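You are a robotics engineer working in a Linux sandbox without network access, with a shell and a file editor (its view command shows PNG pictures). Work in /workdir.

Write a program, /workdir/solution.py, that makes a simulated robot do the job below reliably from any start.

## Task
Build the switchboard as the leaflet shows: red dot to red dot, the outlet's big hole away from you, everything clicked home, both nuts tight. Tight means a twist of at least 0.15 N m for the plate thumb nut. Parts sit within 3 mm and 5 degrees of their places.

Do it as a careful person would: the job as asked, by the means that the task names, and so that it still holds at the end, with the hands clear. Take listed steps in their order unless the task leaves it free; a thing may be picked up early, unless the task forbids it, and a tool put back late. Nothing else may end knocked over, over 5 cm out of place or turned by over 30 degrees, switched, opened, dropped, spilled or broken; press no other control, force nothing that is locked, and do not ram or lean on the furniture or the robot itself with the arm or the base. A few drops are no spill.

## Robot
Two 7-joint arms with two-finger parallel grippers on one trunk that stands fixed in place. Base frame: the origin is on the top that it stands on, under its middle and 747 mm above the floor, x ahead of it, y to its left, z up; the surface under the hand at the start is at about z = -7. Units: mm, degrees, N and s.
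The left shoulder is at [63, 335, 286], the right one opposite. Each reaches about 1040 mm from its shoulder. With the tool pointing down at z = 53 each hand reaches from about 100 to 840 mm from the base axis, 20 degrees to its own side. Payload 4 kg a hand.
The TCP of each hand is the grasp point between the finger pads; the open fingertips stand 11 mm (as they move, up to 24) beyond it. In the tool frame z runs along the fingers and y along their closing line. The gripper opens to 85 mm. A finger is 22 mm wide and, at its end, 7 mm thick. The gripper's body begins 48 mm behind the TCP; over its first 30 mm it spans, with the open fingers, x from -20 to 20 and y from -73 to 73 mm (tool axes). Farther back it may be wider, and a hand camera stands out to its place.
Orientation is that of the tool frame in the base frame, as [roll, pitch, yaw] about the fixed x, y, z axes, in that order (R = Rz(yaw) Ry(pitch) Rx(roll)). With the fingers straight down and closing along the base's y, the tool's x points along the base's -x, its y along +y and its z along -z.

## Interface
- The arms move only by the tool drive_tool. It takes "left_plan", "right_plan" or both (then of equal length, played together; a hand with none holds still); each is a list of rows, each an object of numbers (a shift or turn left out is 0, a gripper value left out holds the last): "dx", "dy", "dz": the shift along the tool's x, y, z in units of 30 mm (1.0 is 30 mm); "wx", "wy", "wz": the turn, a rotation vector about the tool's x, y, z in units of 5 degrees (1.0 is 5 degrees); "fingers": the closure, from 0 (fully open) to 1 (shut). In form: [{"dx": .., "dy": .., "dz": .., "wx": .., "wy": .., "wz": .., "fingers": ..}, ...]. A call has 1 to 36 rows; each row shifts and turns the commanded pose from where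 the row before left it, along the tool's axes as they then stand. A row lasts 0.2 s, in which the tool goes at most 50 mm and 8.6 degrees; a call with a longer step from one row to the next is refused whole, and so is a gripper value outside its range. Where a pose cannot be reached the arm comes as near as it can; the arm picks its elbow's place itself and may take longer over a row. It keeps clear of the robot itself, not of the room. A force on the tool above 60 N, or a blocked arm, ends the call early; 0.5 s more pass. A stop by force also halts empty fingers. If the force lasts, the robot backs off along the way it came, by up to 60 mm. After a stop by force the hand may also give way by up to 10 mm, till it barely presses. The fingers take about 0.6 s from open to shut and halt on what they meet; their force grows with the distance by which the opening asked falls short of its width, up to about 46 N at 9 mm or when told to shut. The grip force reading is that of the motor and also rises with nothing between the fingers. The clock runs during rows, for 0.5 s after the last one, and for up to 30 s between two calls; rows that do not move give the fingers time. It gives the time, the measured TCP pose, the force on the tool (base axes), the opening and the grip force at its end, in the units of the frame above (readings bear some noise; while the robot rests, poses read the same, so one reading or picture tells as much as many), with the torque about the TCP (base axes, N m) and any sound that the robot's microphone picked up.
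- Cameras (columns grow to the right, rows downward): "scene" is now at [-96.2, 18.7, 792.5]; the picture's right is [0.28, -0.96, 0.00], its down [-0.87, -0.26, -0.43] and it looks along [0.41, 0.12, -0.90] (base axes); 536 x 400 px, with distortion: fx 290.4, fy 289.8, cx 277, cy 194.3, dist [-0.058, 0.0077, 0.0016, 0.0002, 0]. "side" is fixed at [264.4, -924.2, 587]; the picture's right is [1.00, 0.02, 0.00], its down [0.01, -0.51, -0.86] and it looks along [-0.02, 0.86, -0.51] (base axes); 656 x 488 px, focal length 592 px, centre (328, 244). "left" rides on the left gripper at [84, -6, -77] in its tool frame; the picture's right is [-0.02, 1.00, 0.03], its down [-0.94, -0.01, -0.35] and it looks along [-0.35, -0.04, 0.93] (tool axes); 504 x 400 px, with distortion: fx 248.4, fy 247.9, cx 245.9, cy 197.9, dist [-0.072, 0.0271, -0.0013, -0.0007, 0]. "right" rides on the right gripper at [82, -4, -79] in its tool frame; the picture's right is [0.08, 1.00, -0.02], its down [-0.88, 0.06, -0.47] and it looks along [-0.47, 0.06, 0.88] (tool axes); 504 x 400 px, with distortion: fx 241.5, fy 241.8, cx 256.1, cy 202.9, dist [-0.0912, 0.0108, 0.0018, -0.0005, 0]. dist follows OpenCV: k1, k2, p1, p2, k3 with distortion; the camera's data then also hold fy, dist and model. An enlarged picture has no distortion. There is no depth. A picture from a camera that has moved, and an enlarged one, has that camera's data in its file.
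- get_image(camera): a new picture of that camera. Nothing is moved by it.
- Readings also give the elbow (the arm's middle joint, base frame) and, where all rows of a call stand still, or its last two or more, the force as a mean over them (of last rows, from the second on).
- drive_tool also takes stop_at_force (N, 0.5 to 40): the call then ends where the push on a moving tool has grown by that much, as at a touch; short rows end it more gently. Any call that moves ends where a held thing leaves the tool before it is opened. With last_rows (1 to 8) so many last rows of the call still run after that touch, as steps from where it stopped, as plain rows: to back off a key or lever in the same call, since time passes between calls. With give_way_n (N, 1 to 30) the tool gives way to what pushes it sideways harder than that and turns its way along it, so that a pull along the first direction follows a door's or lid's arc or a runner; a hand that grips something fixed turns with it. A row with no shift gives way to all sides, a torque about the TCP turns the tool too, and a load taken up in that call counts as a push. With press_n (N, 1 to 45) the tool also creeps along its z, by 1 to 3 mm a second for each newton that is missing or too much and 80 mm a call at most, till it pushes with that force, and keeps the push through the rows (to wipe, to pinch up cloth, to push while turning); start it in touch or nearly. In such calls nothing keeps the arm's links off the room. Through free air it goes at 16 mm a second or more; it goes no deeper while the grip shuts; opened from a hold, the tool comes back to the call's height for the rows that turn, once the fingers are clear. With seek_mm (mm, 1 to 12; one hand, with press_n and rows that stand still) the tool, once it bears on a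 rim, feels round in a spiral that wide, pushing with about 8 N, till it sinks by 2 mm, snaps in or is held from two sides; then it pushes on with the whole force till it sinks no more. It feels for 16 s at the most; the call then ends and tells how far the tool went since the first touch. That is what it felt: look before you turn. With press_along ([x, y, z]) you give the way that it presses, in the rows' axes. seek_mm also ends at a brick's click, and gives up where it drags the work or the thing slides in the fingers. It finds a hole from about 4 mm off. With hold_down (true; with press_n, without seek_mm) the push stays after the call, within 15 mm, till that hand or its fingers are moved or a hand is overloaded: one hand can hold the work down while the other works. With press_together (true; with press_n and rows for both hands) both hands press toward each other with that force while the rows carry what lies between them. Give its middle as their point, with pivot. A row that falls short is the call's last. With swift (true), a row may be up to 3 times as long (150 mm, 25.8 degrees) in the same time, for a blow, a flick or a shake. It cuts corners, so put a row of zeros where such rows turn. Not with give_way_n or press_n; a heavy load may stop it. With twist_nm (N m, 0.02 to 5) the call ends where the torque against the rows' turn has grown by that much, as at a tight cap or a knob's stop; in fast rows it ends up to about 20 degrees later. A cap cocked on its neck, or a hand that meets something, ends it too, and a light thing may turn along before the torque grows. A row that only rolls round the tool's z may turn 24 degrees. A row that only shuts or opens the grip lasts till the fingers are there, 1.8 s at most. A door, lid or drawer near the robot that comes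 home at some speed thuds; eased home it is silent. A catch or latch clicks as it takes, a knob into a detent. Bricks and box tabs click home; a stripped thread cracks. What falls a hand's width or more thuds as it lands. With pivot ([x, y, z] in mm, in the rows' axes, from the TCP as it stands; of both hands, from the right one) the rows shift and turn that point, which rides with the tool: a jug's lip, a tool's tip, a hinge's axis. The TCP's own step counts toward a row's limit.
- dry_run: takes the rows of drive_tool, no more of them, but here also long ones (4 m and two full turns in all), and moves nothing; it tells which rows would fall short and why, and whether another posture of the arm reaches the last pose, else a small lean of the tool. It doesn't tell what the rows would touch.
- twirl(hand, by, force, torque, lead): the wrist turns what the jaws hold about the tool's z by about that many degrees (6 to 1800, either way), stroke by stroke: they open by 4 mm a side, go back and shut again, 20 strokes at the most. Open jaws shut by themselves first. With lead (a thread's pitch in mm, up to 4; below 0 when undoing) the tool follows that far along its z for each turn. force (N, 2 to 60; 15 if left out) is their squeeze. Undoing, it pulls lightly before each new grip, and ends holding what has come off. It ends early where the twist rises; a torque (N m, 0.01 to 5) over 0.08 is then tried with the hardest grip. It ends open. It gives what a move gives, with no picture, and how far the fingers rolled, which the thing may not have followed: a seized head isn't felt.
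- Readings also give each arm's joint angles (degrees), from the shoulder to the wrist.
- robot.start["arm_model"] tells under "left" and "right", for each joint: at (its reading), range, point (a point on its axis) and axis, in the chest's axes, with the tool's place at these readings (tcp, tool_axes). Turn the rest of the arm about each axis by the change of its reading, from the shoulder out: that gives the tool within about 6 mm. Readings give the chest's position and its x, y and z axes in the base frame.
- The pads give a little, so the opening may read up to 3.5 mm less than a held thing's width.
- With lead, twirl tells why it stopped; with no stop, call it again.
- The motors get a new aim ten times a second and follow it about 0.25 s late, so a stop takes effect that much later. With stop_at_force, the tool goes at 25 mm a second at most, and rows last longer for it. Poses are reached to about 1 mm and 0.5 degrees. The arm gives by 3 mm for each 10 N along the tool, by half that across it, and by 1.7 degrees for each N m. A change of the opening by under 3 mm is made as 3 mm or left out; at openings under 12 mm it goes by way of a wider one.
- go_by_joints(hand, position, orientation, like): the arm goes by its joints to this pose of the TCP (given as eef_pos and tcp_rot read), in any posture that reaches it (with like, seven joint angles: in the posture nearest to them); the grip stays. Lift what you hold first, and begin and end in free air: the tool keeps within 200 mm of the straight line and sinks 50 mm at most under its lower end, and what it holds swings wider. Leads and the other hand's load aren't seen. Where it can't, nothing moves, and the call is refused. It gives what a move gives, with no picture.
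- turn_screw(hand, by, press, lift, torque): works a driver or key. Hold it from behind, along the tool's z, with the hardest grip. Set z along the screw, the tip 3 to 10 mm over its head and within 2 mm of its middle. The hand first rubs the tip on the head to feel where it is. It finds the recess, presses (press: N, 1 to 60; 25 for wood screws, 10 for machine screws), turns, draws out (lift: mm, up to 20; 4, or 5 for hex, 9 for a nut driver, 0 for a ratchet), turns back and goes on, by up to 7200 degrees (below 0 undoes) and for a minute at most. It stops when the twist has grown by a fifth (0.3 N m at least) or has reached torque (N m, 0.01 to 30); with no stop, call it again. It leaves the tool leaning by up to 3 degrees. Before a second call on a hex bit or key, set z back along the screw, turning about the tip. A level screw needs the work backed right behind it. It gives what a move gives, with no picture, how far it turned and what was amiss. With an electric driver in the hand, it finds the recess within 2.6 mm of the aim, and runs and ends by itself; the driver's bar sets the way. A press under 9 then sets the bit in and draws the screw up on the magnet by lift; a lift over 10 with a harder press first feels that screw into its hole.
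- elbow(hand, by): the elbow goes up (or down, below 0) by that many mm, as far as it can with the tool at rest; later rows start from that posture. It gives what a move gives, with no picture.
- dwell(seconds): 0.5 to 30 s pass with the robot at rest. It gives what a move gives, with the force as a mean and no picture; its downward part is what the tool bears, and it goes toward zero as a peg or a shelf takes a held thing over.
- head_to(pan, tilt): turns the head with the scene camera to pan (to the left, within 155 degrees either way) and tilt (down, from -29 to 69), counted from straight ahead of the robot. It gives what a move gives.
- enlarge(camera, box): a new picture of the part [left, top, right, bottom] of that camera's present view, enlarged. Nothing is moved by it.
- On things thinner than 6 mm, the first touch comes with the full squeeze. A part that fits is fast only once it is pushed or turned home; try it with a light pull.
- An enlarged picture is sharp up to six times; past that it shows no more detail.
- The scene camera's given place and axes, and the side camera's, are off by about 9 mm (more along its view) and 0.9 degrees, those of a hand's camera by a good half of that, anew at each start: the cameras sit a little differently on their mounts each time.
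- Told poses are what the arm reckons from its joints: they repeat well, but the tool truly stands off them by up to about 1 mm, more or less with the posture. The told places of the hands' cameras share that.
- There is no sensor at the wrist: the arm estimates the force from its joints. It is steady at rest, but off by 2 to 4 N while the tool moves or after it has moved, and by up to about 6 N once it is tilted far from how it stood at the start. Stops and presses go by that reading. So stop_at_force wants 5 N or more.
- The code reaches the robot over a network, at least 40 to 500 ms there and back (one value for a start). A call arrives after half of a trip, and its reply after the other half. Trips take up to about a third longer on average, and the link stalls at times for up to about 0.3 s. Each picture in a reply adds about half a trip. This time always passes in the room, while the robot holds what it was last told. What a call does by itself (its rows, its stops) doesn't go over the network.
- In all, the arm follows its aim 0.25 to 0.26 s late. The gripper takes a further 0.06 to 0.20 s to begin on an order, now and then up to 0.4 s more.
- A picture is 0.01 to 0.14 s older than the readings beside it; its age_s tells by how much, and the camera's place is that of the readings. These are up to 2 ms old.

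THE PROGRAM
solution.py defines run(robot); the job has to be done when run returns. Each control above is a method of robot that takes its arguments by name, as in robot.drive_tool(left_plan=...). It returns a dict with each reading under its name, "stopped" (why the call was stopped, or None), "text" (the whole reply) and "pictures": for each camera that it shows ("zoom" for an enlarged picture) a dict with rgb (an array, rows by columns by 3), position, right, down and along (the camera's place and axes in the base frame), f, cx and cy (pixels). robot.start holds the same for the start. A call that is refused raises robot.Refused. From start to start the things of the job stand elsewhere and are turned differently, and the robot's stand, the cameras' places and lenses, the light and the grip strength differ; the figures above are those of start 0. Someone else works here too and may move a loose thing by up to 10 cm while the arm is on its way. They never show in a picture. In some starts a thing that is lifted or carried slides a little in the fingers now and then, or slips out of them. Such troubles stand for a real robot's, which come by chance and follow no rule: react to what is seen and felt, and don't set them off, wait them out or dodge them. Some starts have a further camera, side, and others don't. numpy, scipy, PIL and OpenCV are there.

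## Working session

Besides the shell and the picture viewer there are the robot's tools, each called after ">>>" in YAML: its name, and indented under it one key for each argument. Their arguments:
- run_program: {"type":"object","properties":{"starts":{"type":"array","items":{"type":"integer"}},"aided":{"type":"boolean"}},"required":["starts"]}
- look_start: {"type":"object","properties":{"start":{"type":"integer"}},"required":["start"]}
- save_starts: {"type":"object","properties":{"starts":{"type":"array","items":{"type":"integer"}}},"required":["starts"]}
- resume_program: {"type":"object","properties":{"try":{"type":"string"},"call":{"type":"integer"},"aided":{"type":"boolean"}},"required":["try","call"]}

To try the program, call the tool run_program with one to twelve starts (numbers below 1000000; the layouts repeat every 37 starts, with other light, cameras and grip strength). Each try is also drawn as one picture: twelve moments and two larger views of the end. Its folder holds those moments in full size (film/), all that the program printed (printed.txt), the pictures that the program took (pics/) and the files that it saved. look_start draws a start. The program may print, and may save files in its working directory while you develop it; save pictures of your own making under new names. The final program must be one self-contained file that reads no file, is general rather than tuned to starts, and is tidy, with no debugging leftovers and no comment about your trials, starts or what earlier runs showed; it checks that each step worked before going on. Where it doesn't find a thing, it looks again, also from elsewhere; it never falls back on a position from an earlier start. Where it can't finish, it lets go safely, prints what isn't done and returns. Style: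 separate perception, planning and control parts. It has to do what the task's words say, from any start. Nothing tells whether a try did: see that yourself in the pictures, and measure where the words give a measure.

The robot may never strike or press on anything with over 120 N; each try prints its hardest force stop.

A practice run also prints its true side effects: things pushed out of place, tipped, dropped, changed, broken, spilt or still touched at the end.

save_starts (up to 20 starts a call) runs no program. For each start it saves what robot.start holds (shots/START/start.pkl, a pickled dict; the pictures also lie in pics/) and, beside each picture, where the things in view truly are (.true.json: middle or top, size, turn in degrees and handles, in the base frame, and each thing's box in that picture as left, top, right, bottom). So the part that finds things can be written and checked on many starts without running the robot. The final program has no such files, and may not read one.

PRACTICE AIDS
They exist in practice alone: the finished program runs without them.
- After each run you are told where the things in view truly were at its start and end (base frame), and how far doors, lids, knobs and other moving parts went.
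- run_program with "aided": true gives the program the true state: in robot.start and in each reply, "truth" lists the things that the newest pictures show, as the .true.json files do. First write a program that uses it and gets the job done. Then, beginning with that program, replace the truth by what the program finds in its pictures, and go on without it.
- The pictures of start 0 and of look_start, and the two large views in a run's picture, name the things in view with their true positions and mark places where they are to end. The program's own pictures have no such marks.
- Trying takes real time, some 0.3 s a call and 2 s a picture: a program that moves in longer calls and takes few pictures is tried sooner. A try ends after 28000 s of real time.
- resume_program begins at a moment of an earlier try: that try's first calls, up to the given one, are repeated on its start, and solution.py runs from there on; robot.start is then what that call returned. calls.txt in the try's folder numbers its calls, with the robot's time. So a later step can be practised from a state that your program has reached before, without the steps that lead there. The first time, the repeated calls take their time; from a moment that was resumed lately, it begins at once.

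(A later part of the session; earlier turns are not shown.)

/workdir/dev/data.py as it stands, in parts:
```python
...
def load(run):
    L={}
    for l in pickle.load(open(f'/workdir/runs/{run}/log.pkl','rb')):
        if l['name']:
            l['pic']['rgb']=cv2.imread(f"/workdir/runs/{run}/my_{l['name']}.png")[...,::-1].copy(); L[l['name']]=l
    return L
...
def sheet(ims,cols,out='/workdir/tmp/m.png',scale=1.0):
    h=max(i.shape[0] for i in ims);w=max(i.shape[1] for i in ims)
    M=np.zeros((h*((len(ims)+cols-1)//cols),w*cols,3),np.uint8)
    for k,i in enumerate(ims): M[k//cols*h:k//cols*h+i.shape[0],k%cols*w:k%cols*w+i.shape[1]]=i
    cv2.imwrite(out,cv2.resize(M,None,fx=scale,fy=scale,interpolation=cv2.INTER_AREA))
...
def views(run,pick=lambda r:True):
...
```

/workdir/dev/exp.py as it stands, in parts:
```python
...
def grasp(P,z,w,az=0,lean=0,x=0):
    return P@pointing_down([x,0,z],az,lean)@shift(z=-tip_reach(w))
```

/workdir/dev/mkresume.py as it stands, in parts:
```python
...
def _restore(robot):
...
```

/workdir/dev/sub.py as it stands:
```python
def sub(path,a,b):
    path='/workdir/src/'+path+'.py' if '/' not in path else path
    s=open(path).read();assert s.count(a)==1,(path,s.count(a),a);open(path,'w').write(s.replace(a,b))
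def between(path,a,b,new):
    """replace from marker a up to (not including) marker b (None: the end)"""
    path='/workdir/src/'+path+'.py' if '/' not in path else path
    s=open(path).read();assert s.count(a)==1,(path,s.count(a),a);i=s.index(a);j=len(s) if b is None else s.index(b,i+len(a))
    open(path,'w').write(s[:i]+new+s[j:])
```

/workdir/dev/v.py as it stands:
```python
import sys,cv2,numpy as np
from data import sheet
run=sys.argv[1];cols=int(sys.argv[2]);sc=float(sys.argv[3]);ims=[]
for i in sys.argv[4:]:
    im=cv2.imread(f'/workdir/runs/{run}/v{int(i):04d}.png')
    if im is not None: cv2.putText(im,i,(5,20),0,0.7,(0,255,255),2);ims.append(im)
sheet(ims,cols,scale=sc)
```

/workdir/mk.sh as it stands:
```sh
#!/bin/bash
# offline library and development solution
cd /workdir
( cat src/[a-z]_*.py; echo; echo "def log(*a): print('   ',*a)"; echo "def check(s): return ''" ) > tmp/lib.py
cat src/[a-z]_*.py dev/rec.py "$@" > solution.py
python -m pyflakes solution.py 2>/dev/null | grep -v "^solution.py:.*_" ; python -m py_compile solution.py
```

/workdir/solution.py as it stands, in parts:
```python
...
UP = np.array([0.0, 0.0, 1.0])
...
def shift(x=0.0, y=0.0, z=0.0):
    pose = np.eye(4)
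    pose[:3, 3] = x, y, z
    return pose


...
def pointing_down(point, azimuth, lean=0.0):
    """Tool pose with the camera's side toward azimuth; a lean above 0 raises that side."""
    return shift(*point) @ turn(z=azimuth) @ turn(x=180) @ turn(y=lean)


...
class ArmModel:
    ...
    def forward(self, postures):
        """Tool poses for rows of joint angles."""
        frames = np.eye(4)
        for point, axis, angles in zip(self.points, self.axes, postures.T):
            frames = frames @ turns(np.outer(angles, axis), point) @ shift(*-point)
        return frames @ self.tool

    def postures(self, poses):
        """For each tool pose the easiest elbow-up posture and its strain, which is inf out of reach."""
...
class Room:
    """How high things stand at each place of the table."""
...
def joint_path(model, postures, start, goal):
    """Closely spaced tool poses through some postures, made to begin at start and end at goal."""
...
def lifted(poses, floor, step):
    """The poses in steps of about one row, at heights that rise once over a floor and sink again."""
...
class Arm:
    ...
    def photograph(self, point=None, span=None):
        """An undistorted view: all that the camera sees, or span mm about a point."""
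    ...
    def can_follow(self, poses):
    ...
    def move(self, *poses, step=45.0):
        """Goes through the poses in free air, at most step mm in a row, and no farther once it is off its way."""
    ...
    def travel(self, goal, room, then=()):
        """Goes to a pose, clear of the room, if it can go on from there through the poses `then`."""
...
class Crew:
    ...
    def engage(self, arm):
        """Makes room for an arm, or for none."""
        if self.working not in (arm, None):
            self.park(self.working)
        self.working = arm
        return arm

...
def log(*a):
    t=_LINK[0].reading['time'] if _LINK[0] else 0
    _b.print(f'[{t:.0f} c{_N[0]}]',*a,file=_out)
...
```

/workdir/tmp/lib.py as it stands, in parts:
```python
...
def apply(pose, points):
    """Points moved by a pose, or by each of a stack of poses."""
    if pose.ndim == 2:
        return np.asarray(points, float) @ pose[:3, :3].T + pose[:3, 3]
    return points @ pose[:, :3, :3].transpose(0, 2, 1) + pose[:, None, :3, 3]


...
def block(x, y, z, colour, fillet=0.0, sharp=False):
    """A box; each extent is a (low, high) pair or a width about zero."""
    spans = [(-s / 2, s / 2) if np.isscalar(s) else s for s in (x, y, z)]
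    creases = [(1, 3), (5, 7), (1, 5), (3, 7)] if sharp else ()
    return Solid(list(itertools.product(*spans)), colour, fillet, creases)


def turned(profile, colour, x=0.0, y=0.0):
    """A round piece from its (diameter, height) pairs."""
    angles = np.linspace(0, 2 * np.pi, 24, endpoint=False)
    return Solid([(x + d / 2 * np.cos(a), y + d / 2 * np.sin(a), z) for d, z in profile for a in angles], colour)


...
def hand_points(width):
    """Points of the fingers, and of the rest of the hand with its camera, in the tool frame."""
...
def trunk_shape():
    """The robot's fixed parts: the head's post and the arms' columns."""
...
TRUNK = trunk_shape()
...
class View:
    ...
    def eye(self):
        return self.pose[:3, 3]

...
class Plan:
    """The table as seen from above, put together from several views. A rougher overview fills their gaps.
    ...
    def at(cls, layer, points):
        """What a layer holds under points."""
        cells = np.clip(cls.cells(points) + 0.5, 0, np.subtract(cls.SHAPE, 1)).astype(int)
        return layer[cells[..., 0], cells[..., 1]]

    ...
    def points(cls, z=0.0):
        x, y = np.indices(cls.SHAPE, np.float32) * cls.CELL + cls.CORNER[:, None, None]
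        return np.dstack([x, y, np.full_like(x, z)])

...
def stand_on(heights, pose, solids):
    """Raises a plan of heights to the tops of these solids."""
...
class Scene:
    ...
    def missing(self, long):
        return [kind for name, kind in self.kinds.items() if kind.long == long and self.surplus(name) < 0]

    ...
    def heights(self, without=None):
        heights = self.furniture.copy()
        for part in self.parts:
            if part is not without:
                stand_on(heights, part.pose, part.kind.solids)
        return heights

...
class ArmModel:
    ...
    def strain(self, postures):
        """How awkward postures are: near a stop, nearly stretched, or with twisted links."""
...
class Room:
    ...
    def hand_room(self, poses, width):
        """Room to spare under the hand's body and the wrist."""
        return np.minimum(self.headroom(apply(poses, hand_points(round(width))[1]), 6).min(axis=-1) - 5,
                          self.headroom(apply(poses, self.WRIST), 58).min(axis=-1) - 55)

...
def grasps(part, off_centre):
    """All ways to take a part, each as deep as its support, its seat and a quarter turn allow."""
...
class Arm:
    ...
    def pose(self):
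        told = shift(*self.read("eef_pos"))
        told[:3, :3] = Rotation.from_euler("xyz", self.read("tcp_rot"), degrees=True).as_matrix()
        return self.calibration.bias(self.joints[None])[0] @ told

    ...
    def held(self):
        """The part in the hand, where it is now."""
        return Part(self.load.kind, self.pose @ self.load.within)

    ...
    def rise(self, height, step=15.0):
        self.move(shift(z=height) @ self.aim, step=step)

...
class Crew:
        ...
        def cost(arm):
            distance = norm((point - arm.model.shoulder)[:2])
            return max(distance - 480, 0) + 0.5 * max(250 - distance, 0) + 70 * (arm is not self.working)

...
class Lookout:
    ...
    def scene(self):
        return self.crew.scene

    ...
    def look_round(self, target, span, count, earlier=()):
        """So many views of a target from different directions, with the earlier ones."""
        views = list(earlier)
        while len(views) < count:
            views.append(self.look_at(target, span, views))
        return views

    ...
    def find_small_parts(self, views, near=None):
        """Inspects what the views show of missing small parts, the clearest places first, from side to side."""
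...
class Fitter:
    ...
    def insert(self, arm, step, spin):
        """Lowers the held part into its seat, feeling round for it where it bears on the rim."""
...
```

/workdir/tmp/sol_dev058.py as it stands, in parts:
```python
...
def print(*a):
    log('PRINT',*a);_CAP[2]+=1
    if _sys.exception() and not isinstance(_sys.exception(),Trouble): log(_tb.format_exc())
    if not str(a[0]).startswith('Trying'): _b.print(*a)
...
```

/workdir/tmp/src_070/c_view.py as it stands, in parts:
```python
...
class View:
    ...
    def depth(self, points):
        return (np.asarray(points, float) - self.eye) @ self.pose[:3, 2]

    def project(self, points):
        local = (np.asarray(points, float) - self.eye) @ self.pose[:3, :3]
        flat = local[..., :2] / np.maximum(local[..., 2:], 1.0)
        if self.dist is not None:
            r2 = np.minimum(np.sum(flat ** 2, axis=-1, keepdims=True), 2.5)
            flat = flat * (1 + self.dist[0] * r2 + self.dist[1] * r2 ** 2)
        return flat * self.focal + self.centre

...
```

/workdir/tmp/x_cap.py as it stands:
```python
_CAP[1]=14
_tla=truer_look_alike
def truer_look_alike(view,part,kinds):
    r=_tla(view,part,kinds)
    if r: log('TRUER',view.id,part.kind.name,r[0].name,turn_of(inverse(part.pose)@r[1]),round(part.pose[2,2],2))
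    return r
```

View /workdir/tmp/m.png

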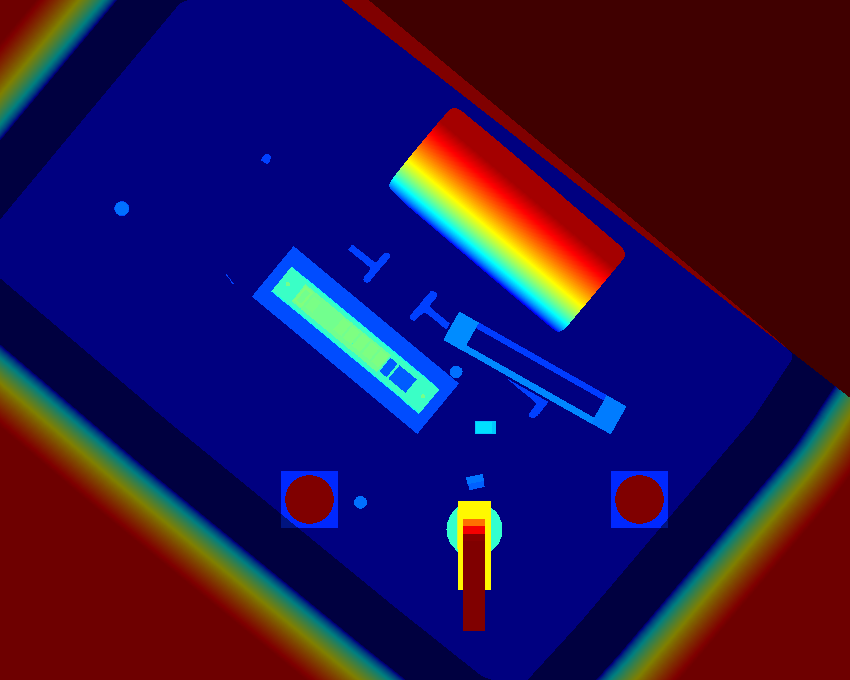

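```bash
cd /workdir && export OMP_NUM_THREADS=1 && cat > tmp/x_back.py <<'E'
def _go(robot):
    crew,lookout,fitter,to_do=_restore(robot)
    arm=crew.arms[0];crew.engage(arm);room=Room(crew.scene);m=arm.model
    T=np.array([-105.,1,25])
    def tuck(b): return np.array([b,-15,0,115,0,80,0.])
    log('travel',arm.travel(m.forward(tuck(30)[None])[0],room))
    def go(*qs):
        goal=m.forward(qs[-1][None])[0]
        poses=joint_path(m,[arm.joints,*qs],arm.aim,goal)
        way=[*lifted(poses,poses[:,2,3],40.),goal]
        ok=arm.can_follow(way);log('go',ok,goal[:3,3])
        if ok: arm.move(*way)
    go(tuck(80));arm.photograph(T+40*UP,250)
    go(tuck(115));arm.photograph(T+40*UP,250)
    go(tuck(150));arm.photograph(T+40*UP,250)
    for p in (pointing_down([-190,140,110],120,-15),pointing_down([-170,110,50],120,-35),pointing_down([-230,70,90],150,-25),pointing_down([-240,0,70],180,-30),pointing_down([-240,-40,70],200,-30)):
        q,s=m.postures(p[None]);log(q,s);go(q[0]);arm.photograph(T+40*UP,250)
    for az,lean,x,z in [(180,-33,-105,22),(180,-33,-115,25),(180,-45,-105,25),(180,-45,-115,25),(180,-28,-120,25),(150,-45,-105,25),(120,-45,-105,25),(120,-33,-105,25)]:
        g=pointing_down([x,1,z],az,lean)
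        log('dry',az,lean,x,z,arm.can_follow([g@shift(z=-100),g@shift(z=-50),g@shift(z=-25),g]))
E
python dev/mkresume.py 071_start35 793 tmp/x_back.py; grep -c _BLOB solution.py
```

```text
2
```

>>> resume_program:
  try: "071_start35"
  call: 793
  aided: true

```text
start 35: the program ran to its end; ended at 1509 s after 43 calls; force stops 0; side effects: none; picture: runs/073_start35/film.png
truly, at the start (base frame, mm): module grid middle [681.0, 407.0, 7.0], turned 55.0 degrees; face plate middle [313.0, -121.0, 4.0], turned -119.0 degrees; fuse module middle [87.0, -121.0, 6.0], turned 23.0 degrees; indicator module middle [508.0, 477.0, 6.0], turned -55.0 degrees; outlet module middle [263.0, 474.0, 10.0], turned 92.0 degrees; switch module middle [279.0, 336.0, 6.0], turned -37.0 degrees; switch module middle [260.0, 281.0, 6.0], turned -29.0 degrees; switch module middle [690.0, 582.0, 6.0], turned -162.0 degrees; switch module middle [71.0, 112.0, 6.0], turned 151.0 degrees; switch module middle [623.0, 525.0, 6.0], turned 46.0 degrees; bell push module middle [193.0, 213.0, 6.0], turned 26.0 degrees; fan regulator module middle [-105.0, 1.0, 15.0], turned -87.0 degrees; fuse carrier middle [95.0, -2.0, 2.0], turned -168.0 degrees; regulator cap middle [641.0, 706.0, 2.0], turned 87.0 degrees; plate thumb nut middle [315.0, 37.0, 2.0], turned 41.0 degrees; plate thumb nut middle [54.0, 228.0, 2.0], turned -67.0 degrees
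truly, at the end (base frame, mm): module grid middle [379.0, 239.0, 46.0], turned -130.0 degrees; face plate middle [313.0, -121.0, 4.0], turned -119.0 degrees; fuse module middle [466.0, 343.0, 52.0], turned -130.0 degrees; indicator module middle [450.0, 324.0, 51.0], turned -130.0 degrees; outlet module middle [426.0, 295.0, 50.0], turned -130.0 degrees; switch module middle [388.0, 248.0, 52.0], turned -130.0 degrees; switch module middle [403.0, 267.0, 52.0], turned -130.0 degrees; switch module middle [340.0, 191.0, 52.0], turned -130.0 degrees; switch module middle [372.0, 229.0, 52.0], turned -130.0 degrees; switch module middle [356.0, 210.0, 52.0], turned -129.0 degrees; bell push module middle [204.0, -22.0, 12.0], turned 0.0 degrees; fan regulator module middle [-105.0, 1.0, 15.0], turned -87.0 degrees; fuse carrier middle [95.0, -2.0, 2.0], turned -168.0 degrees; regulator cap middle [641.0, 706.0, 2.0], turned 87.0 degrees; plate thumb nut middle [315.0, 37.0, 2.0], turned 41.0 degrees; plate thumb nut middle [54.0, 228.0, 2.0], turned -67.0 degrees
```

```bash
cd /workdir && cut -c1-300 runs/073_start35/out.txt; ls runs | tail -4; python dev/v.py 073_start35 3 0.6 $(ls runs/073_start35/v0*.png | sed 's/.*v0*\([0-9]*\).png/\1/')
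```

```text
[1458 c796] WALL -38.0 689.9973784587379 [90, -2]
[1468 c799]  mv right travel 41 [ 441.9 -316.4  328.9] err [ 2.3  0.5 -1.1] 0.27 [ 59  24  84  92 -24  85 -60]
[1473 c801]  posture right [  3   9   2  91   0  78 -89] err [-0.3 -0.4  0.3]
[1481 c803]  mv left travel 33 [233.4 228.1 330.7] err [ 0.4 -0.2  2.5] 0.30 [-25 -19 -35 113 -11  83  23]
[1484 c804]  posture left [ 28 -15  -1 114   0  80   0] err [-0.2 -0.2  0.9]
[1484 c804] travel True
[1484 c805] go True [ 93.3 132.  328.3]
[1487 c806]  mv left go 11 [ 93.8 132.1 328.7] err [0.5 0.1 0.5] 0.21 [ 47 -16 -22 114  -6  80  12]
[1487 c808] go True [-26.3 148.6 328.3]
[1490 c809]  mv left go 9 [-26.1 149.  328.8] err [0.2 0.4 0.6] 0.39 [ 61 -19 -34 113 -10  82  21]
[1490 c811] go True [-114.7  230.8  328.3]
[1493 c812]  mv left go 9 [-114.4  230.4  328.8] err [ 0.3 -0.4  0.6] 0.32 [ 76 -25 -42 113 -16  85  34]
[1493 c813] [[157.4  21.2   0.  127.8  26.   35.9  60.8]] [9.9]
[1493 c814] go True [-190.5  141.3  109.9]
[1497 c815]  mv left go 17 [-191.3  140.8  110.5] err [-0.7 -0.5  0.5] 0.24 [120  30 -49 126  50  51  33]
[1497 c816] [[151.4  41.4 -23.  129.9  67.2  52.9   7.1]] [13.6]
[1497 c817] go True [-166.5  112.1   53.3]
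[1500 c818]  mv left go 7 [-167.   112.5   53.6] err [-0.5  0.4  0.3] 0.23 [144  44 -33 129  70  60   3]
[1500 c819] [[154.2  37.5   0.  105.   25.3  55.   37.9]] [2.5]
[1500 c820] go True [-230.6   71.3   89.9]
[1502 c821]  mv left go 9 [-230.9   70.6   90.8] err [-0.4 -0.7  0.9] 0.27 [130  43 -36 103  46  67  18]
[1502 c822] [[144.   51.3   0.   80.8  17.8  73.7  27. ]] [13.8]
[1502 c823] go True [-240.8    1.2   69.9]
[1505 c824]  mv left go 9 [-240.2    1.    70.4] err [ 0.6 -0.2  0.5] 0.21 [131  54 -23  80  33  79  14]
[1505 c825] [[136.5  57.2   0.   66.9  11.6  84.   19.4]] [54.7]
[1505 c826] go True [-241.  -39.   70.]
[1508 c827]  mv left go 7 [-240.4  -38.9   70.4] err [0.6 0.1 0.4] 0.17 [131  58 -10  66  19  85  14]
[1508 c829] dry 180 -33 -105 22 True
[1508 c830] dry 180 -33 -115 25 True
[1508 c831] dry 180 -45 -105 25 True
[1508 c832] dry 180 -45 -115 25 True
[1508 c833] dry 180 -28 -120 25 True
[1508 c834] dry 150 -45 -105 25 True
[1508 c835] dry 120 -45 -105 25 True
[1508 c836] dry 120 -33 -105 25 True
070_start4012
071_start34
071_start35
073_start35
```

View /workdir/tmp/m.png

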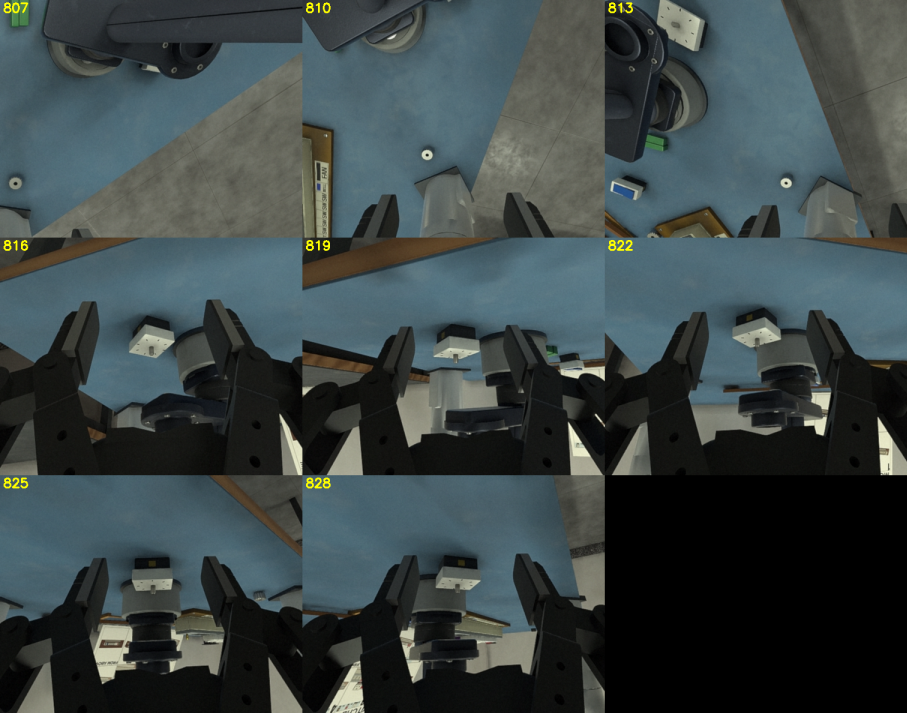

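```bash
cd /workdir && export OMP_NUM_THREADS=1 && cat > dev/w6.py <<'E'
from data import *
V=views('073_start35',lambda r:r['id'] in (807,813,819,825))
ims=[]
for v in V:
    im=(255*(v.rgb[...,::-1]/255)**0.55).astype(np.uint8)
    for s in TRUNK[:6]:
        if (v.depth(s.corners)>10).all():
            cv2.polylines(im,[cv2.convexHull(v.project(s.corners).astype(np.int32))],True,(0,0,255),1)
    ims.append(im)
sheet(ims,2,scale=1.2)
E
python dev/w6.py; sed -n 1,200p src/c_view.py
```

```text
# =============================================================================
# Perception
# =============================================================================

def fill_hull(image, pixels, value):
    corners = np.rint(np.clip(pixels, -9999, 9999) * 16).astype(np.int32)
    cv2.fillConvexPoly(image, cv2.convexHull(corners), value, shift=4)


class View:
    """One picture with its camera. `others` are the known things about, as (pose, solids)."""

    def __init__(self, picture, joints=None, palette=None):
        self.rgb, self.joints, self.palette = picture["rgb"], joints, palette
        self.told = shift(*picture["position"])
        axes = np.array([picture["right"], picture["down"], picture["along"]]).T
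        self.told[:3, :3] = Rotation.from_matrix(axes).as_matrix()
        self.pose = self.told
        self.focal = np.array([picture["f"], picture.get("fy", picture["f"])], float)
        self.centre = np.array([picture["cx"], picture["cy"]], float) - 0.5
        self.dist = picture.get("dist")
        self.size = np.array(self.rgb.shape[1::-1])
        self.clear = np.ones(self.rgb.shape[:2], bool)
        self.others = []

    @property
    def eye(self):
        return self.pose[:3, 3]

    def colours(self):
        return Colours(self)

    def opponent(self):
        """The picture as brightness and two colour differences."""
        smooth = cv2.GaussianBlur(self.rgb.astype(np.float32), (0, 0), 1.0)
        return cv2.transform(smooth, np.array([[1 / 3] * 3, [-1.2, 0, 1.2], [-0.6, 1.2, -0.6]]))

    def forget(self):
        """Frees the memory of the colours, which can be worked out again."""
        vars(self).pop("colours", None)

    def depth(self, points):
        return (np.asarray(points, float) - self.eye) @ self.pose[:3, 2]

    def project(self, points):
        local = (np.asarray(points, float) - self.eye) @ self.pose[:3, :3]
        flat = local[..., :2] / np.maximum(local[..., 2:], 1.0)
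        if self.dist is not None:
            r2 = np.minimum(np.sum(flat ** 2, axis=-1, keepdims=True), 2.5)
            flat = flat * (1 + self.dist[0] * r2 + self.dist[1] * r2 ** 2)
        return flat * self.focal + self.centre

    def rays(self, pixels):
        flat = (np.asarray(pixels, float) - self.centre) / self.focal
        return unit(np.concatenate([flat, np.ones_like(flat[..., :1])], -1) @ self.pose[:3, :3].T)

    def on_level(self, pixels, z):
        """The points at height z that these pixels show."""
        rays = self.rays(pixels)
        return self.eye + rays * ((z - self.eye[2]) / np.minimum(rays[..., 2:], -1e-3))

    def cover(self, pose, solids):
        """Marks what these solids hide as not to be looked at."""
        covered = np.zeros(self.clear.shape, np.uint8)
        for solid in solids:
            corners = apply(pose, solid.corners)
            if self.depth(corners).min() > 5:
                fill_hull(covered, self.project(corners), 1)
        self.clear &= covered == 0

    def shows(self, pixels, border=0.0):
        """Which pixels lie in the picture and aren't covered by the robot."""
        inside = np.all((pixels >= border) & (pixels <= self.size - 1 - border), axis=-1)
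        return inside & self.pick(self.clear, pixels)

    def pick(self, image, pixels):
        index = np.clip(np.rint(pixels), 0, self.size - 1).astype(int)
        return image[index[..., 1], index[..., 0]]

    @staticmethod
    def sample(image, pixels):
        """Interpolates an image at a 2-D array of pixels."""
        pixels = np.clip(pixels, -9999, 9999).astype(np.float32)
        return cv2.remap(image, pixels[..., 0], pixels[..., 1], cv2.INTER_LINEAR,
                         borderMode=cv2.BORDER_REPLICATE)


def level_grid(pose, x_range, y_range, step):
    """Points of a pose's x-y plane, as an array of rows along x by columns along y."""
    x, y = np.meshgrid(np.arange(*x_range, step), np.arange(*y_range, step), indexing="ij")
    return apply(pose, np.stack([x, y, np.zeros_like(x)], -1))


def tint(rgb):
    """Brightness, blueness and greenness of a picture, all logarithmic."""
    return cv2.transform(np.log(rgb.astype(np.float32) + 4), np.array([[1 / 3] * 3, [-1, 0, 1], [-0.5, 1, -0.5]]))


def ramp(values, zero, one):
    return np.clip((values - zero) / (one - zero), 0, 1)


class Palette:
    """How a camera shows the table top and plain grey, which it sees on the arms' columns."""

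    def __init__(self, views):
        def tints(points):
            return np.vstack([view.pick(tint(cv2.blur(view.rgb, (3, 3))), pixels[view.shows(pixels, 2)])
                              for view in views for pixels in [view.project(points)]])

        columns = list(itertools.product((45, 60, 75), (-345, -330, -315, 315, 330, 345), range(50, 200, 10)))
        self.grey = np.median(tints(columns), axis=0) * np.float32([0, 1, 1])
        top = tints(level_grid(np.eye(4), (0, 450), (-450, 450), 8).reshape(-1, 3)) - self.grey
        self.table = np.median(top[top[:, 1] > np.percentile(top[:, 1], 70) / 2], axis=0)


class Colours:
    """What the pixels of a view look like; `table` and `wood` are shares from 0 to 1."""

    def __init__(self, view):
        smooth = cv2.GaussianBlur(view.rgb.astype(np.float32), (0, 0), 1.0)
        level, self.blue, self.green = cv2.split(tint(smooth) - view.palette.grey)
        usual_level, table_blue, table_green = view.palette.table
        hue = ramp(self.blue, 0.4 * table_blue, 0.65 * table_blue) * ramp(np.abs(self.green - table_green), 0.14, 0.08)
        sure = (hue > 0.99) & view.clear
        self.light = level - (np.median(level[sure]) if sure.sum() > 2000 else usual_level)
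        self.table = hue * ramp(self.light, -1.5, -1.1) * ramp(self.blue, table_blue + 0.3, table_blue + 0.15)
        self.wood = ramp(self.blue, -0.15, -0.3) * ramp(np.abs(self.green + 0.03), 0.3, 0.2)
```

View /workdir/tmp/m.png

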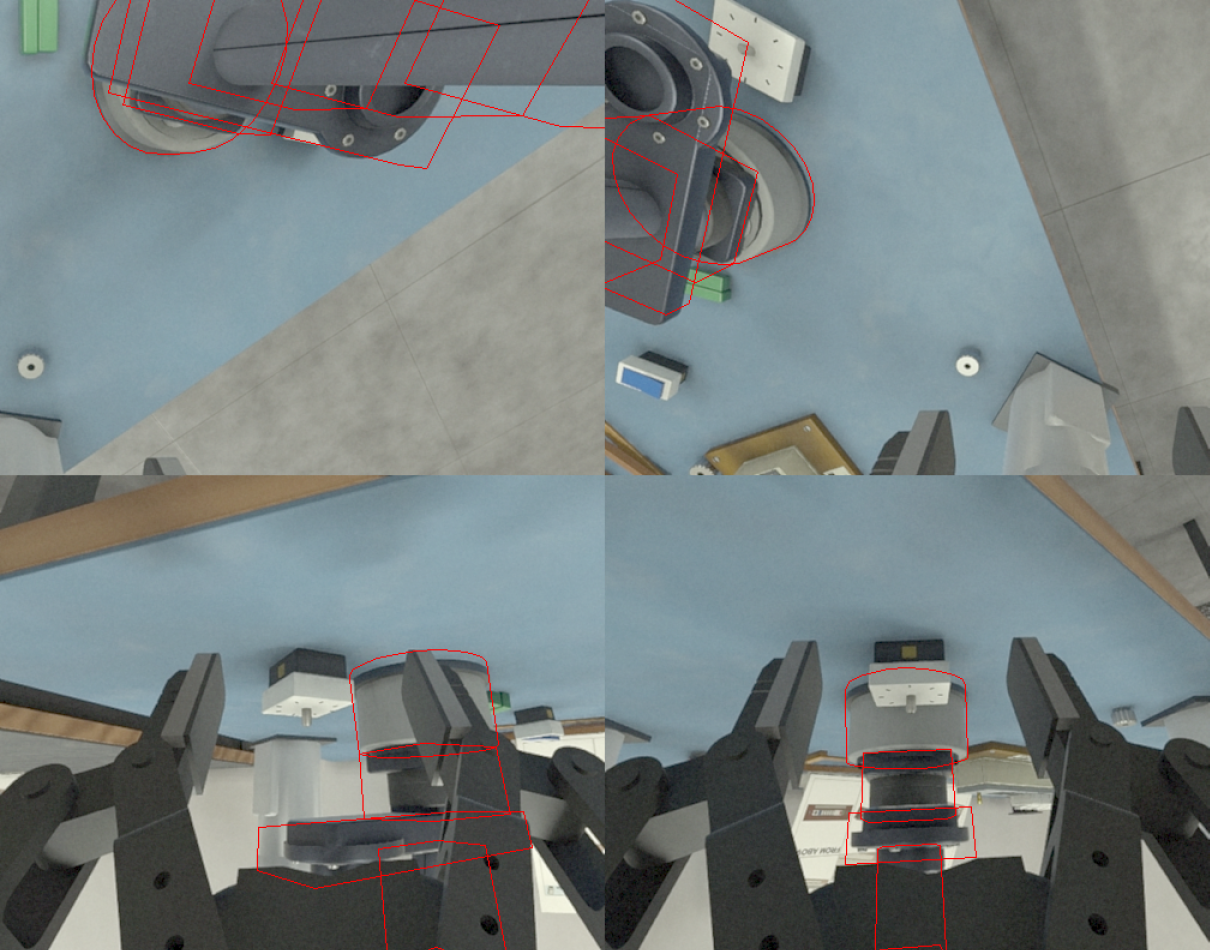

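```bash
cd /workdir && export OMP_NUM_THREADS=1 && grep -n "TRUNK\|\.heights\b\|\.furniture\b\|\.rise(" src/*.py | cut -c1-170 && python - <<'E'
import sys; sys.path.insert(0,'dev')
from sub import sub,between
between('b_solid','def trunk_shape():','def frame_shape','''def trunk_shape():
    """The robot's fixed parts: those that stand on the table, and the head's post with its foot, which hang over."""
    stands = [turned([(110, -12), (102, 8), (102, 48)], "robot"), block(76, 66, (48, 92), "robot")]
    for y in (-330, 330):
        stands.append(block((4, 116), (y - 56, y + 56), (-12, 2), "robot"))
        stands += [turned([(96, z), (96, z + 55)], "robot", 60, y) for z in range(0, 330, 55)]
    post = [block((2 - z / 4 - 12, 2 - z / 4 + 46), 42, (z, z + 60), "robot") for z in range(110, 780, 60)]
    return stands, [block((FOOT_END, 56), 64, (92, 114), "robot"), *post]


''')
sub('b_solid','TRUNK = trunk_shape()\n','FOOT_END = -120\nSTANDS, POST = trunk_shape()\nTRUNK = STANDS + POST\n')
sub('f_survey','np.float32(self.level), np.eye(4), TRUNK)','np.float32(self.level), np.eye(4), STANDS)')
sub('f_survey',"the wall and the robot's trunk.","the wall and the robot's stands.")
sub('h_scene','np.eye(4), TRUNK) > 0, 8)','np.eye(4), STANDS) > 0, 8)')
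between('l_room','class Room:','    def hand_room','''class Room:
    """How high things stand at each place of the table: `heights` counts the head's post, `floor` doesn't."""

    WRIST = np.outer(np.linspace(-175, -340, 8), UP)

    def __init__(self, scene, without=None):
        self.level, self.floor = scene.level, scene.heights(without)
        self.heights = stand_on(self.floor.copy(), np.eye(4), POST)
        self._grown = {}

    def headroom(self, points, radius, ducked=False):
        """How far points are above all that stands within radius of them.

        They may lie under the post's leaning top, and if they are ducked also under its foot.
        """
        if radius not in self._grown:
            steps = round(radius / Plan.CELL)
            square = round(0.41 * steps)
            cross = cv2.getStructuringElement(cv2.MORPH_CROSS, (3, 3))
            layers = cv2.dilate(np.dstack([self.heights, self.floor]), cross, iterations=steps - square)
            self._grown[radius] = cv2.dilate(layers, np.ones((2 * square + 1,) * 2))
        tops, x, z = Plan.at(self._grown[radius], points), points[..., 0], points[..., 2]
        under = ((x < FOOT_END - radius) & (z < 400)) | (ducked & (z < 75))
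        return z - np.where(under, tops[..., 1], tops[..., 0])

    def finger_room(self, poses, width, radius=2, ducked=False):
        return self.headroom(apply(poses, hand_points(round(width))[0]), radius, ducked).min(axis=-1)

''')
between('l_room','        target = target - min(self.headroom','def routes','''        ducked = under_foot(target)
        target = target - min(self.headroom(target, 2, ducked), 0) * UP
        line = target + (eyes - target)[:, None] * np.linspace(0.05, 1, 60)[:, None]
        return self.headroom(line, 2, ducked).min(axis=-1) > 0


def behind_trunk(point):
    """Whether a hand has to pass between its column and the post to get to a point."""
    return point[0] < -30 and abs(point[1]) < 300


def under_foot(point):
    """Whether a point is under, or nearly under, the post's foot, which juts out behind."""
    return FOOT_END - 45 < point[0] < -50 and abs(point[1]) < 70 and point[2] < 92


''')
sub('l_room','''    high_ways = []
    for vias in [[], [first], [last], [first, last]] + [[unturned]] * bool(arm.load and strains[1] < np.inf):
''','''    detours = [[], [first], [last], [first, last]] + [[unturned]] * bool(arm.load and strains[1] < np.inf)
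    from_behind, to_behind = (behind_trunk(apply(pose, -model.hand * UP)) for pose in (start, goal))
    if from_behind or to_behind:
        detours = [[], [model.tucked(from_behind), model.tucked(to_behind)]]
    high_ways = []
    for vias in detours:
''')
sub('l_room','''        strain += np.maximum(postures[:, 0] - 70, 0) / 2 + np.maximum(postures[:, 3] - 125, 0)
        good = np.flatnonzero((strain < 60) & (outward[:, 2] > 0.55) & (poses[:, 2, 3] > room.level + 90)
                              & ((poses[:, 0, 3] > -30) | (arm.side * poses[:, 1, 3] > 330))
''','''        strain += np.maximum(postures[:, 3] - 125, 0)
        if not behind_trunk(target):
            strain += np.maximum(postures[:, 0] - 70, 0) / 2
            strain[(poses[:, 0, 3] < -30) & (arm.side * poses[:, 1, 3] < 330)] = np.inf
        good = np.flatnonzero((strain < 60) & (outward[:, 2] > 0.55) & (poses[:, 2, 3] > room.level + 90)
''')
sub('k_kin','''    @staticmethod
    def effort(''','''    @staticmethod
    def tucked(behind):
        """A posture with the hand near the column, just ahead of the gap between that and the post, or behind it."""
        return np.array([150 if behind else 40, -15, 0, 115, 0, 80, -90])

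    @staticmethod
    def effort(''')
sub('n_plan','''    `leeway` is how much higher the part could still be held.
''','''    `leeway` is how much higher the part could still be held. A `ducked` hand slides in under the post's foot.
''')
sub('n_plan','''        self.opening = min(width + 20, 85)
''','''        self.opening, self.ducked = min(width + 20, 85), False
''')
sub('n_plan','''        closing = self.pose[:3, 1]
        return shift(*height''','''        if self.ducked:
            return self.pose @ shift(z=-1.6 * height)
        closing = self.pose[:3, 1]
        return shift(*height''')
between('n_plan','''    clear = []
''','        costs = np.where(lacks','''    clear, ducked = [], under_foot(part.middle)
    for width, group in itertools.groupby(sorted(grasps(part, off_centre), key=lambda g: g.width), lambda g: g.width):
        group = list(group)
        poses = np.array([grasp.pose for grasp in group])
        openings = np.minimum(width + np.array([20, 13, 7]), 85)
        shut, *opened = (np.minimum(room.finger_room(poses, opening, 2, ducked) - 1.0, room.hand_room(poses, opening))
                         for opening in (width, *openings))
        lacks = -np.array(opened).clip(max=np.minimum(shut, 0))
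''')
sub('n_plan','''                grasp.opening, grasp.cost = openings[cost.argmin()], grasp.cost + cost.min()
''','''                grasp.opening, grasp.cost, grasp.ducked = openings[cost.argmin()], grasp.cost + cost.min(), ducked
''')
sub('p_arm','''    def rise(self, height, step=15.0):
        self.move(''','''    def rise(self, height, step=15.0):
        """Goes straight up, but first draws back from under the post's foot."""
        while under_foot(self.aim[:3, 3]):
            self.move(self.aim @ shift(z=-30), step=step)
        self.move(''')
sub('q_look','''        self.find_small_parts(views)

    def find(self, name):''','''        self.find_small_parts(views)
        nook = np.array([FOOT_END, 0, self.scene.level + 15])
        if self.scene.missing(long=False) and Plan.at(self.scene.top, nook):
            with contextlib.suppress(NoView):
                self.find_small_parts(self.look_round(nook, 380, 3), nook)

    def find(self, name):''')
sub('q_look','"""Looks over the whole table again, from other places than before, and for long parts also on the box."""','"""Looks over the whole table again, from other places than before, also on the box and behind the post."""')
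E
./mk.sh tmp/x_cap.py; cat > dev/w7.py <<'E'
from data import *
D=pickle.load(open('/workdir/tmp/walls.pkl','rb'))
print([ (r.split('start')[1], int(Plan.points()[np.unpackbits(d['top'])[:680*1150].reshape(680,1150)[:,575]>0,575,0].min())) for r,d in D.items()])
import glob
for f in glob.glob('/workdir/runs/069*/maps.npz'): print(int(Plan.points()[np.load(f)['top'][:,575],575,0].min()),end=' ')
E
python dev/w7.py
```

```text
src/b_solid.py:110:TRUNK = trunk_shape()
src/f_survey.py:111:        for corners in [part.corners for part in known] + [solid.corners for solid in TRUNK]:
src/f_survey.py:122:        return stand_on(heights + np.float32(self.level), np.eye(4), TRUNK)
src/h_scene.py:16:        self.furniture = plan.furniture([*self.parts, *guesses])
src/h_scene.py:24:        return self.furniture > self.level + 13
src/h_scene.py:49:        believed = (sighting.likely and Plan.at(self.furniture, part.middle) < part.middle[2] + 100
src/h_scene.py:67:        heights = self.furniture.copy()
src/h_scene.py:75:        heights = cv2.medianBlur(self.heights(), 5)
src/h_scene.py:132:        trunk = Plan.grown(stand_on(np.full(Plan.SHAPE, -9, np.float32), np.eye(4), TRUNK) > 0, 8)
src/l_room.py:9:        self.level, self.heights = scene.level, scene.heights(without)
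src/l_room.py:18:            self._grown[radius] = cv2.dilate(cv2.dilate(self.heights, cross, iterations=steps - square),
src/n_plan.py:167:        space = Plan.depth_in(self.room.heights < heights.min() + 4)
src/n_plan.py:257:        space = Plan.depth_in((self.room.heights < scene.level + 1) & scene.free)[::12, ::12]
src/p_arm.py:88:            view.cover(np.eye(4), TRUNK + SHOULDERS)
src/q_look.py:54:        view.cover(np.eye(4), TRUNK + SHOULDERS)
src/q_look.py:83:                view.cover(np.eye(4), TRUNK + SHOULDERS)
src/q_look.py:195:        self.inspect_long(Part(part.kind, find_long_part(self.scene.dress(views), part, self.scene.heights())))
src/r_handle.py:52:                arm.rise(self.HOVER)
src/r_handle.py:95:        arm.rise(15)
src/r_handle.py:158:        arm.rise(self.HOVER)
src/r_handle.py:235:            arm.rise(self.HOVER)
src/r_handle.py:264:        arm.rise(self.HOVER)
src/r_handle.py:310:        arm.rise(np.clip(lack, 0, 100))
[('21', -88), ('23', -300), ('57', -104), ('59', -80), ('60', -300), ('61', -52), ('62', -42), ('97', -300), ('100', -50), ('58', -76), ('63', -60), ('64', -50), ('65', -66), ('66', -58), ('98', -74), ('99', -54), ('1001', -102), ('134', -300), ('2004', -68), ('30', -68), ('3008', -98), ('31', -64), ('32', -106), ('33', -68), ('34', -80), ('35', -280), ('36', -98), ('4012', -74)]
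-74 -56 -54 -56 -52 -68 -78 -54 
```

>>> run_program:
  starts: [35]
  aided: true

```text
start 35: the program ran to its end; ended at 1594 s after 904 calls; force stops 0; side effects: none; picture: runs/074_start35/film.png
truly, at the start (base frame, mm): module grid middle [681.0, 407.0, 7.0], turned 55.0 degrees; face plate middle [313.0, -121.0, 4.0], turned -119.0 degrees; fuse module middle [87.0, -121.0, 6.0], turned 23.0 degrees; indicator module middle [508.0, 477.0, 6.0], turned -55.0 degrees; outlet module middle [263.0, 474.0, 10.0], turned 92.0 degrees; switch module middle [279.0, 336.0, 6.0], turned -37.0 degrees; switch module middle [260.0, 281.0, 6.0], turned -29.0 degrees; switch module middle [690.0, 582.0, 6.0], turned -162.0 degrees; switch module middle [71.0, 112.0, 6.0], turned 151.0 degrees; switch module middle [623.0, 525.0, 6.0], turned 46.0 degrees; bell push module middle [193.0, 213.0, 6.0], turned 26.0 degrees; fan regulator module middle [-105.0, 1.0, 15.0], turned -87.0 degrees; fuse carrier middle [95.0, -2.0, 2.0], turned -168.0 degrees; regulator cap middle [641.0, 706.0, 2.0], turned 87.0 degrees; plate thumb nut middle [315.0, 37.0, 2.0], turned 41.0 degrees; plate thumb nut middle [54.0, 228.0, 2.0], turned -67.0 degrees
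truly, at the end (base frame, mm): module grid middle [379.0, 239.0, 46.0], turned -130.0 degrees; face plate middle [313.0, -121.0, 4.0], turned -119.0 degrees; fuse module middle [466.0, 343.0, 52.0], turned -130.0 degrees; indicator module middle [450.0, 324.0, 51.0], turned -130.0 degrees; outlet module middle [426.0, 295.0, 50.0], turned -130.0 degrees; switch module middle [403.0, 267.0, 52.0], turned -129.0 degrees; switch module middle [387.0, 248.0, 52.0], turned -130.0 degrees; switch module middle [340.0, 191.0, 52.0], turned -129.0 degrees; switch module middle [372.0, 229.0, 52.0], turned -130.0 degrees; switch module middle [356.0, 210.0, 52.0], turned -129.0 degrees; bell push module middle [324.0, 172.0, 52.0], turned -130.0 degrees; fan regulator module middle [-105.0, 1.0, 15.0], turned -87.0 degrees; fuse carrier middle [95.0, -2.0, 2.0], turned -168.0 degrees; regulator cap middle [641.0, 706.0, 2.0], turned 87.0 degrees; plate thumb nut middle [315.0, 37.0, 2.0], turned 41.0 degrees; plate thumb nut middle [54.0, 228.0, 2.0], turned -67.0 degrees
DEV CAP
```

```bash
cd /workdir && n=$(grep -n "note regulator" runs/074_start35/out.txt | head -1 | cut -d: -f1); sed -n "$((n-22)),$((n+10))p" runs/074_start35/out.txt | cut -c1-230; echo ...; n=$(grep -n "ADVANCE regulator" runs/074_start35/out.txt | head -1 | cut -d: -f1); sed -n "$n,$((n+25))p" runs/074_start35/out.txt | cut -c1-260
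```

```text
[507 c307] odd [818.2  87.6  -6.9] 0.28
[507 c307] odd [ 222.  -119.1   -6.9] 0.28
[507 c307] odd [ 246.2 -172.9   -6.9] 0.28
[507 c307] odd [824.4 -10.6  -6.9] 0.27
[507 c307] odd [199.4 108.4  -6.9] 0.27
[507 c307] odd [ 277.9 -229.2    3.8] 0.27
[507 c307] odd [327.3 -34.3  -6.9] 0.26
[507 c307] odd [  85.8 -115.8   15.5] 0.26
[507 c307] odd [ 339.5 -120.6    3.8] 0.26
[507 c307] odd [  69.5 -407.8   -6.9] 0.25
[507 c307] odd [ 190.3 -510.    -6.9] 0.24
[507 c307] odd [ 145.8 -472.5   -6.9] 0.24
[507 c307] odd [ 690.3 -176.5   -6.9] 0.24
[507 c307] odd [708.  580.   17.9] 0.24
[507 c307] odd [ 219.1 -220.8   -6.9] 0.23
[507 c307] odd [466.4  82.2   4.1] 0.23
[507 c307] odd [ 199.6 -273.9   13. ] 0.23
[507 c307] odd [ 107.7 -440.3   -6.9] 0.23
[507 c307] odd [405.9  57.2  -6.9] 0.22
[517 c309]  mv right travel 30 [-204.3  -42.7  179. ] err [ 0.1 -0.2  0.4] 0.11 [  10  -54 -104   95  -21   71  -63]
[528 c314]  mv right travel 36 [101.1 -35.7 154.4] err [-0.2 -0.9  0.3] 0.14 [  17   29  -59  122    5   45 -165]
[544 c319]  mv right travel 50 [-102.8  -87.3  128.7] err [-0.3 -0.9 -0.6] 0.19 [103  34 -64 131  61  66  30]
[546 c321] note regulator [-104.6    1.6   14.3] 0 m 0.80 s 0.99 T [ 0.4  0.6 -0.7] tilt 0
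[546 c321] ADVANCE grid [682.  406.5   6.9] rss 275 cpu 87
[563 c324]  mv right travel 50 [ 438.6 -318.1  329.5] err [-1.1 -1.2 -0.5] 0.18 [ 55  16  71  93 -16  81 -70]
[567 c325]  posture right [  4   9   2  91   0  79 -89] err [ 0.2 -0.2 -0.6]
[567 c325] move grid left 5.4 final lean 0 w 58 78 togo 0.0
[573 c327]  mv left travel 25 [682.1 407.3  78.3] err [ 0.2  0.8 -0.4] 0.12 [-18  58 -26  60  24  66 -61]
[574 c329] confirm [-0.1  0.3 -0. ] [-0. -0.  0.] m 0.79 s 0.93 T [ 0.9 -0.1 -0.1] tilt 1
[575 c330]  mv left trim 1 [682.5 407.1  51.7] err [ 0.7  0.3 -0. ] 0.13 [-18  59 -25  61  25  63 -62]
[580 c332] grip 0.0 [-0.6 -0.1  0.8] [-1.3  0.4 -1.9] 40.3
[582 c334]  mv left rise 1 [682.3 407.4  48.9] err [0.4 0.6 0.2] 0.13 [-17  60 -25  61  24  62 -61]
[589 c336]  mv left travel 29 [378.7 238.  111.3] err [0.7 0.4 0.3] 0.25 [-31  45 -75 122  56  58  54]
...
[1417 c776] ADVANCE regulator [-104.6    1.6   14.3] rss 288 cpu 122
[1417 c776] PRINT Trying again: no hand can take the regulator as it lies.
[1418 c777]  mv right rise 1 [323.1 169.3 129. ] err [-0.  -0.  -0.4] 0.00 [ 80  46  35  76 -27  65   7]
[1428 c780]  mv right travel 38 [-177.1  -65.2  180.2] err [ 1.6 -1.5  1.9] 0.37 [132  26 -18 103  23  70 -95]
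[1430 c783]  mv right step_aside 2 [-190.   -73.4  240.4] err [ 1.7 -2.2  2. ] 0.44 [132  23 -19  96  21  80 -93]
[1434 c785]  mv right travel 17 [-171.8  -93.5   94. ] err [ 1.3 -2.1  1.5] 0.27 [133  37 -33 117  49  62 -38]
[1436 c786]  posture right [156  33   0 117  33  49 -20] err [ 0.8  0.3 -0.1]
[1436 c787] note regulator [-104.4    1.4   14.7] 0 m 0.79 s 0.98 T [ 0.6  0.4 -0.3] tilt 0
[1436 c787] ADVANCE regulator [-104.4    1.4   14.7] rss 288 cpu 123
[1436 c787] PRINT Trying again: no hand can take the regulator as it lies.
[1438 c788]  mv right rise 1 [-172.   -91.2   92.2] err [ 0.3 -0.1 -0.8] 0.10 [156  33   0 117  33  50 -21]
[1442 c790]  mv right travel 17 [-178.5  -64.8  178.1] err [ 0.  -0.8 -0.3] 0.21 [159  26  19 103   9  65 -79]
[1444 c793]  mv right step_aside 2 [-191.2  -72.5  238.4] err [ 0.3 -1.   0.1] 0.27 [157  22  14  97  11  76 -81]
[1448 c795]  mv right travel 17 [-173.8  -92.5   92.6] err [-0.9 -0.9  0.1] 0.40 [154  33  -3 117  34  50 -23]
[1448 c796] note regulator [-104.2    1.3   14.9] 1 m 0.78 s 0.97 T [ 0.8  0.3 -0.1] tilt 0
[1448 c796] ADVANCE regulator [-104.2    1.3   14.9] rss 288 cpu 123
[1448 c796] PRINT Trying again: no hand can take the regulator as it lies.
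[1450 c797]  mv right rise 1 [-173.8  -92.4   92.7] err [ 0.   0.1 -0.4] 0.00 [154  33  -3 117  34  50 -23]
[1454 c799]  mv right travel 17 [-178.   -63.4  177.8] err [ 0.4  0.7 -0.6] 0.36 [155  26  15 103  11  65 -81]
[1456 c802]  mv right step_aside 2 [-190.5  -71.1  238.1] err [ 0.9  0.5 -0.2] 0.37 [158  22  15  97  10  76 -80]
[1461 c804]  mv right travel 17 [-171.9  -91.8   91.8] err [ 0.9 -0.1 -0.7] 0.26 [154  33  -3 118  35  50 -23]
[1461 c805] note regulator [-104.3    1.4   14.8] 0 m 0.79 s 0.98 T [ 0.7  0.4 -0.2] tilt 0
[1461 c805] ADVANCE regulator [-104.3    1.4   14.8] rss 288 cpu 124
[1461 c805] PRINT Trying again: no hand can take the regulator as it lies.
[1462 c806]  mv right rise 1 [-172.3  -91.9   93.4] err [-0.4 -0.1  0.3] 0.14 [154  32  -3 117  35  50 -23]
[1466 c808]  mv right travel 17 [-179.7  -63.7  178.4] err [-1.2  0.4 -0. ] 0.15 [157  26  16 103  10  66 -80]
```

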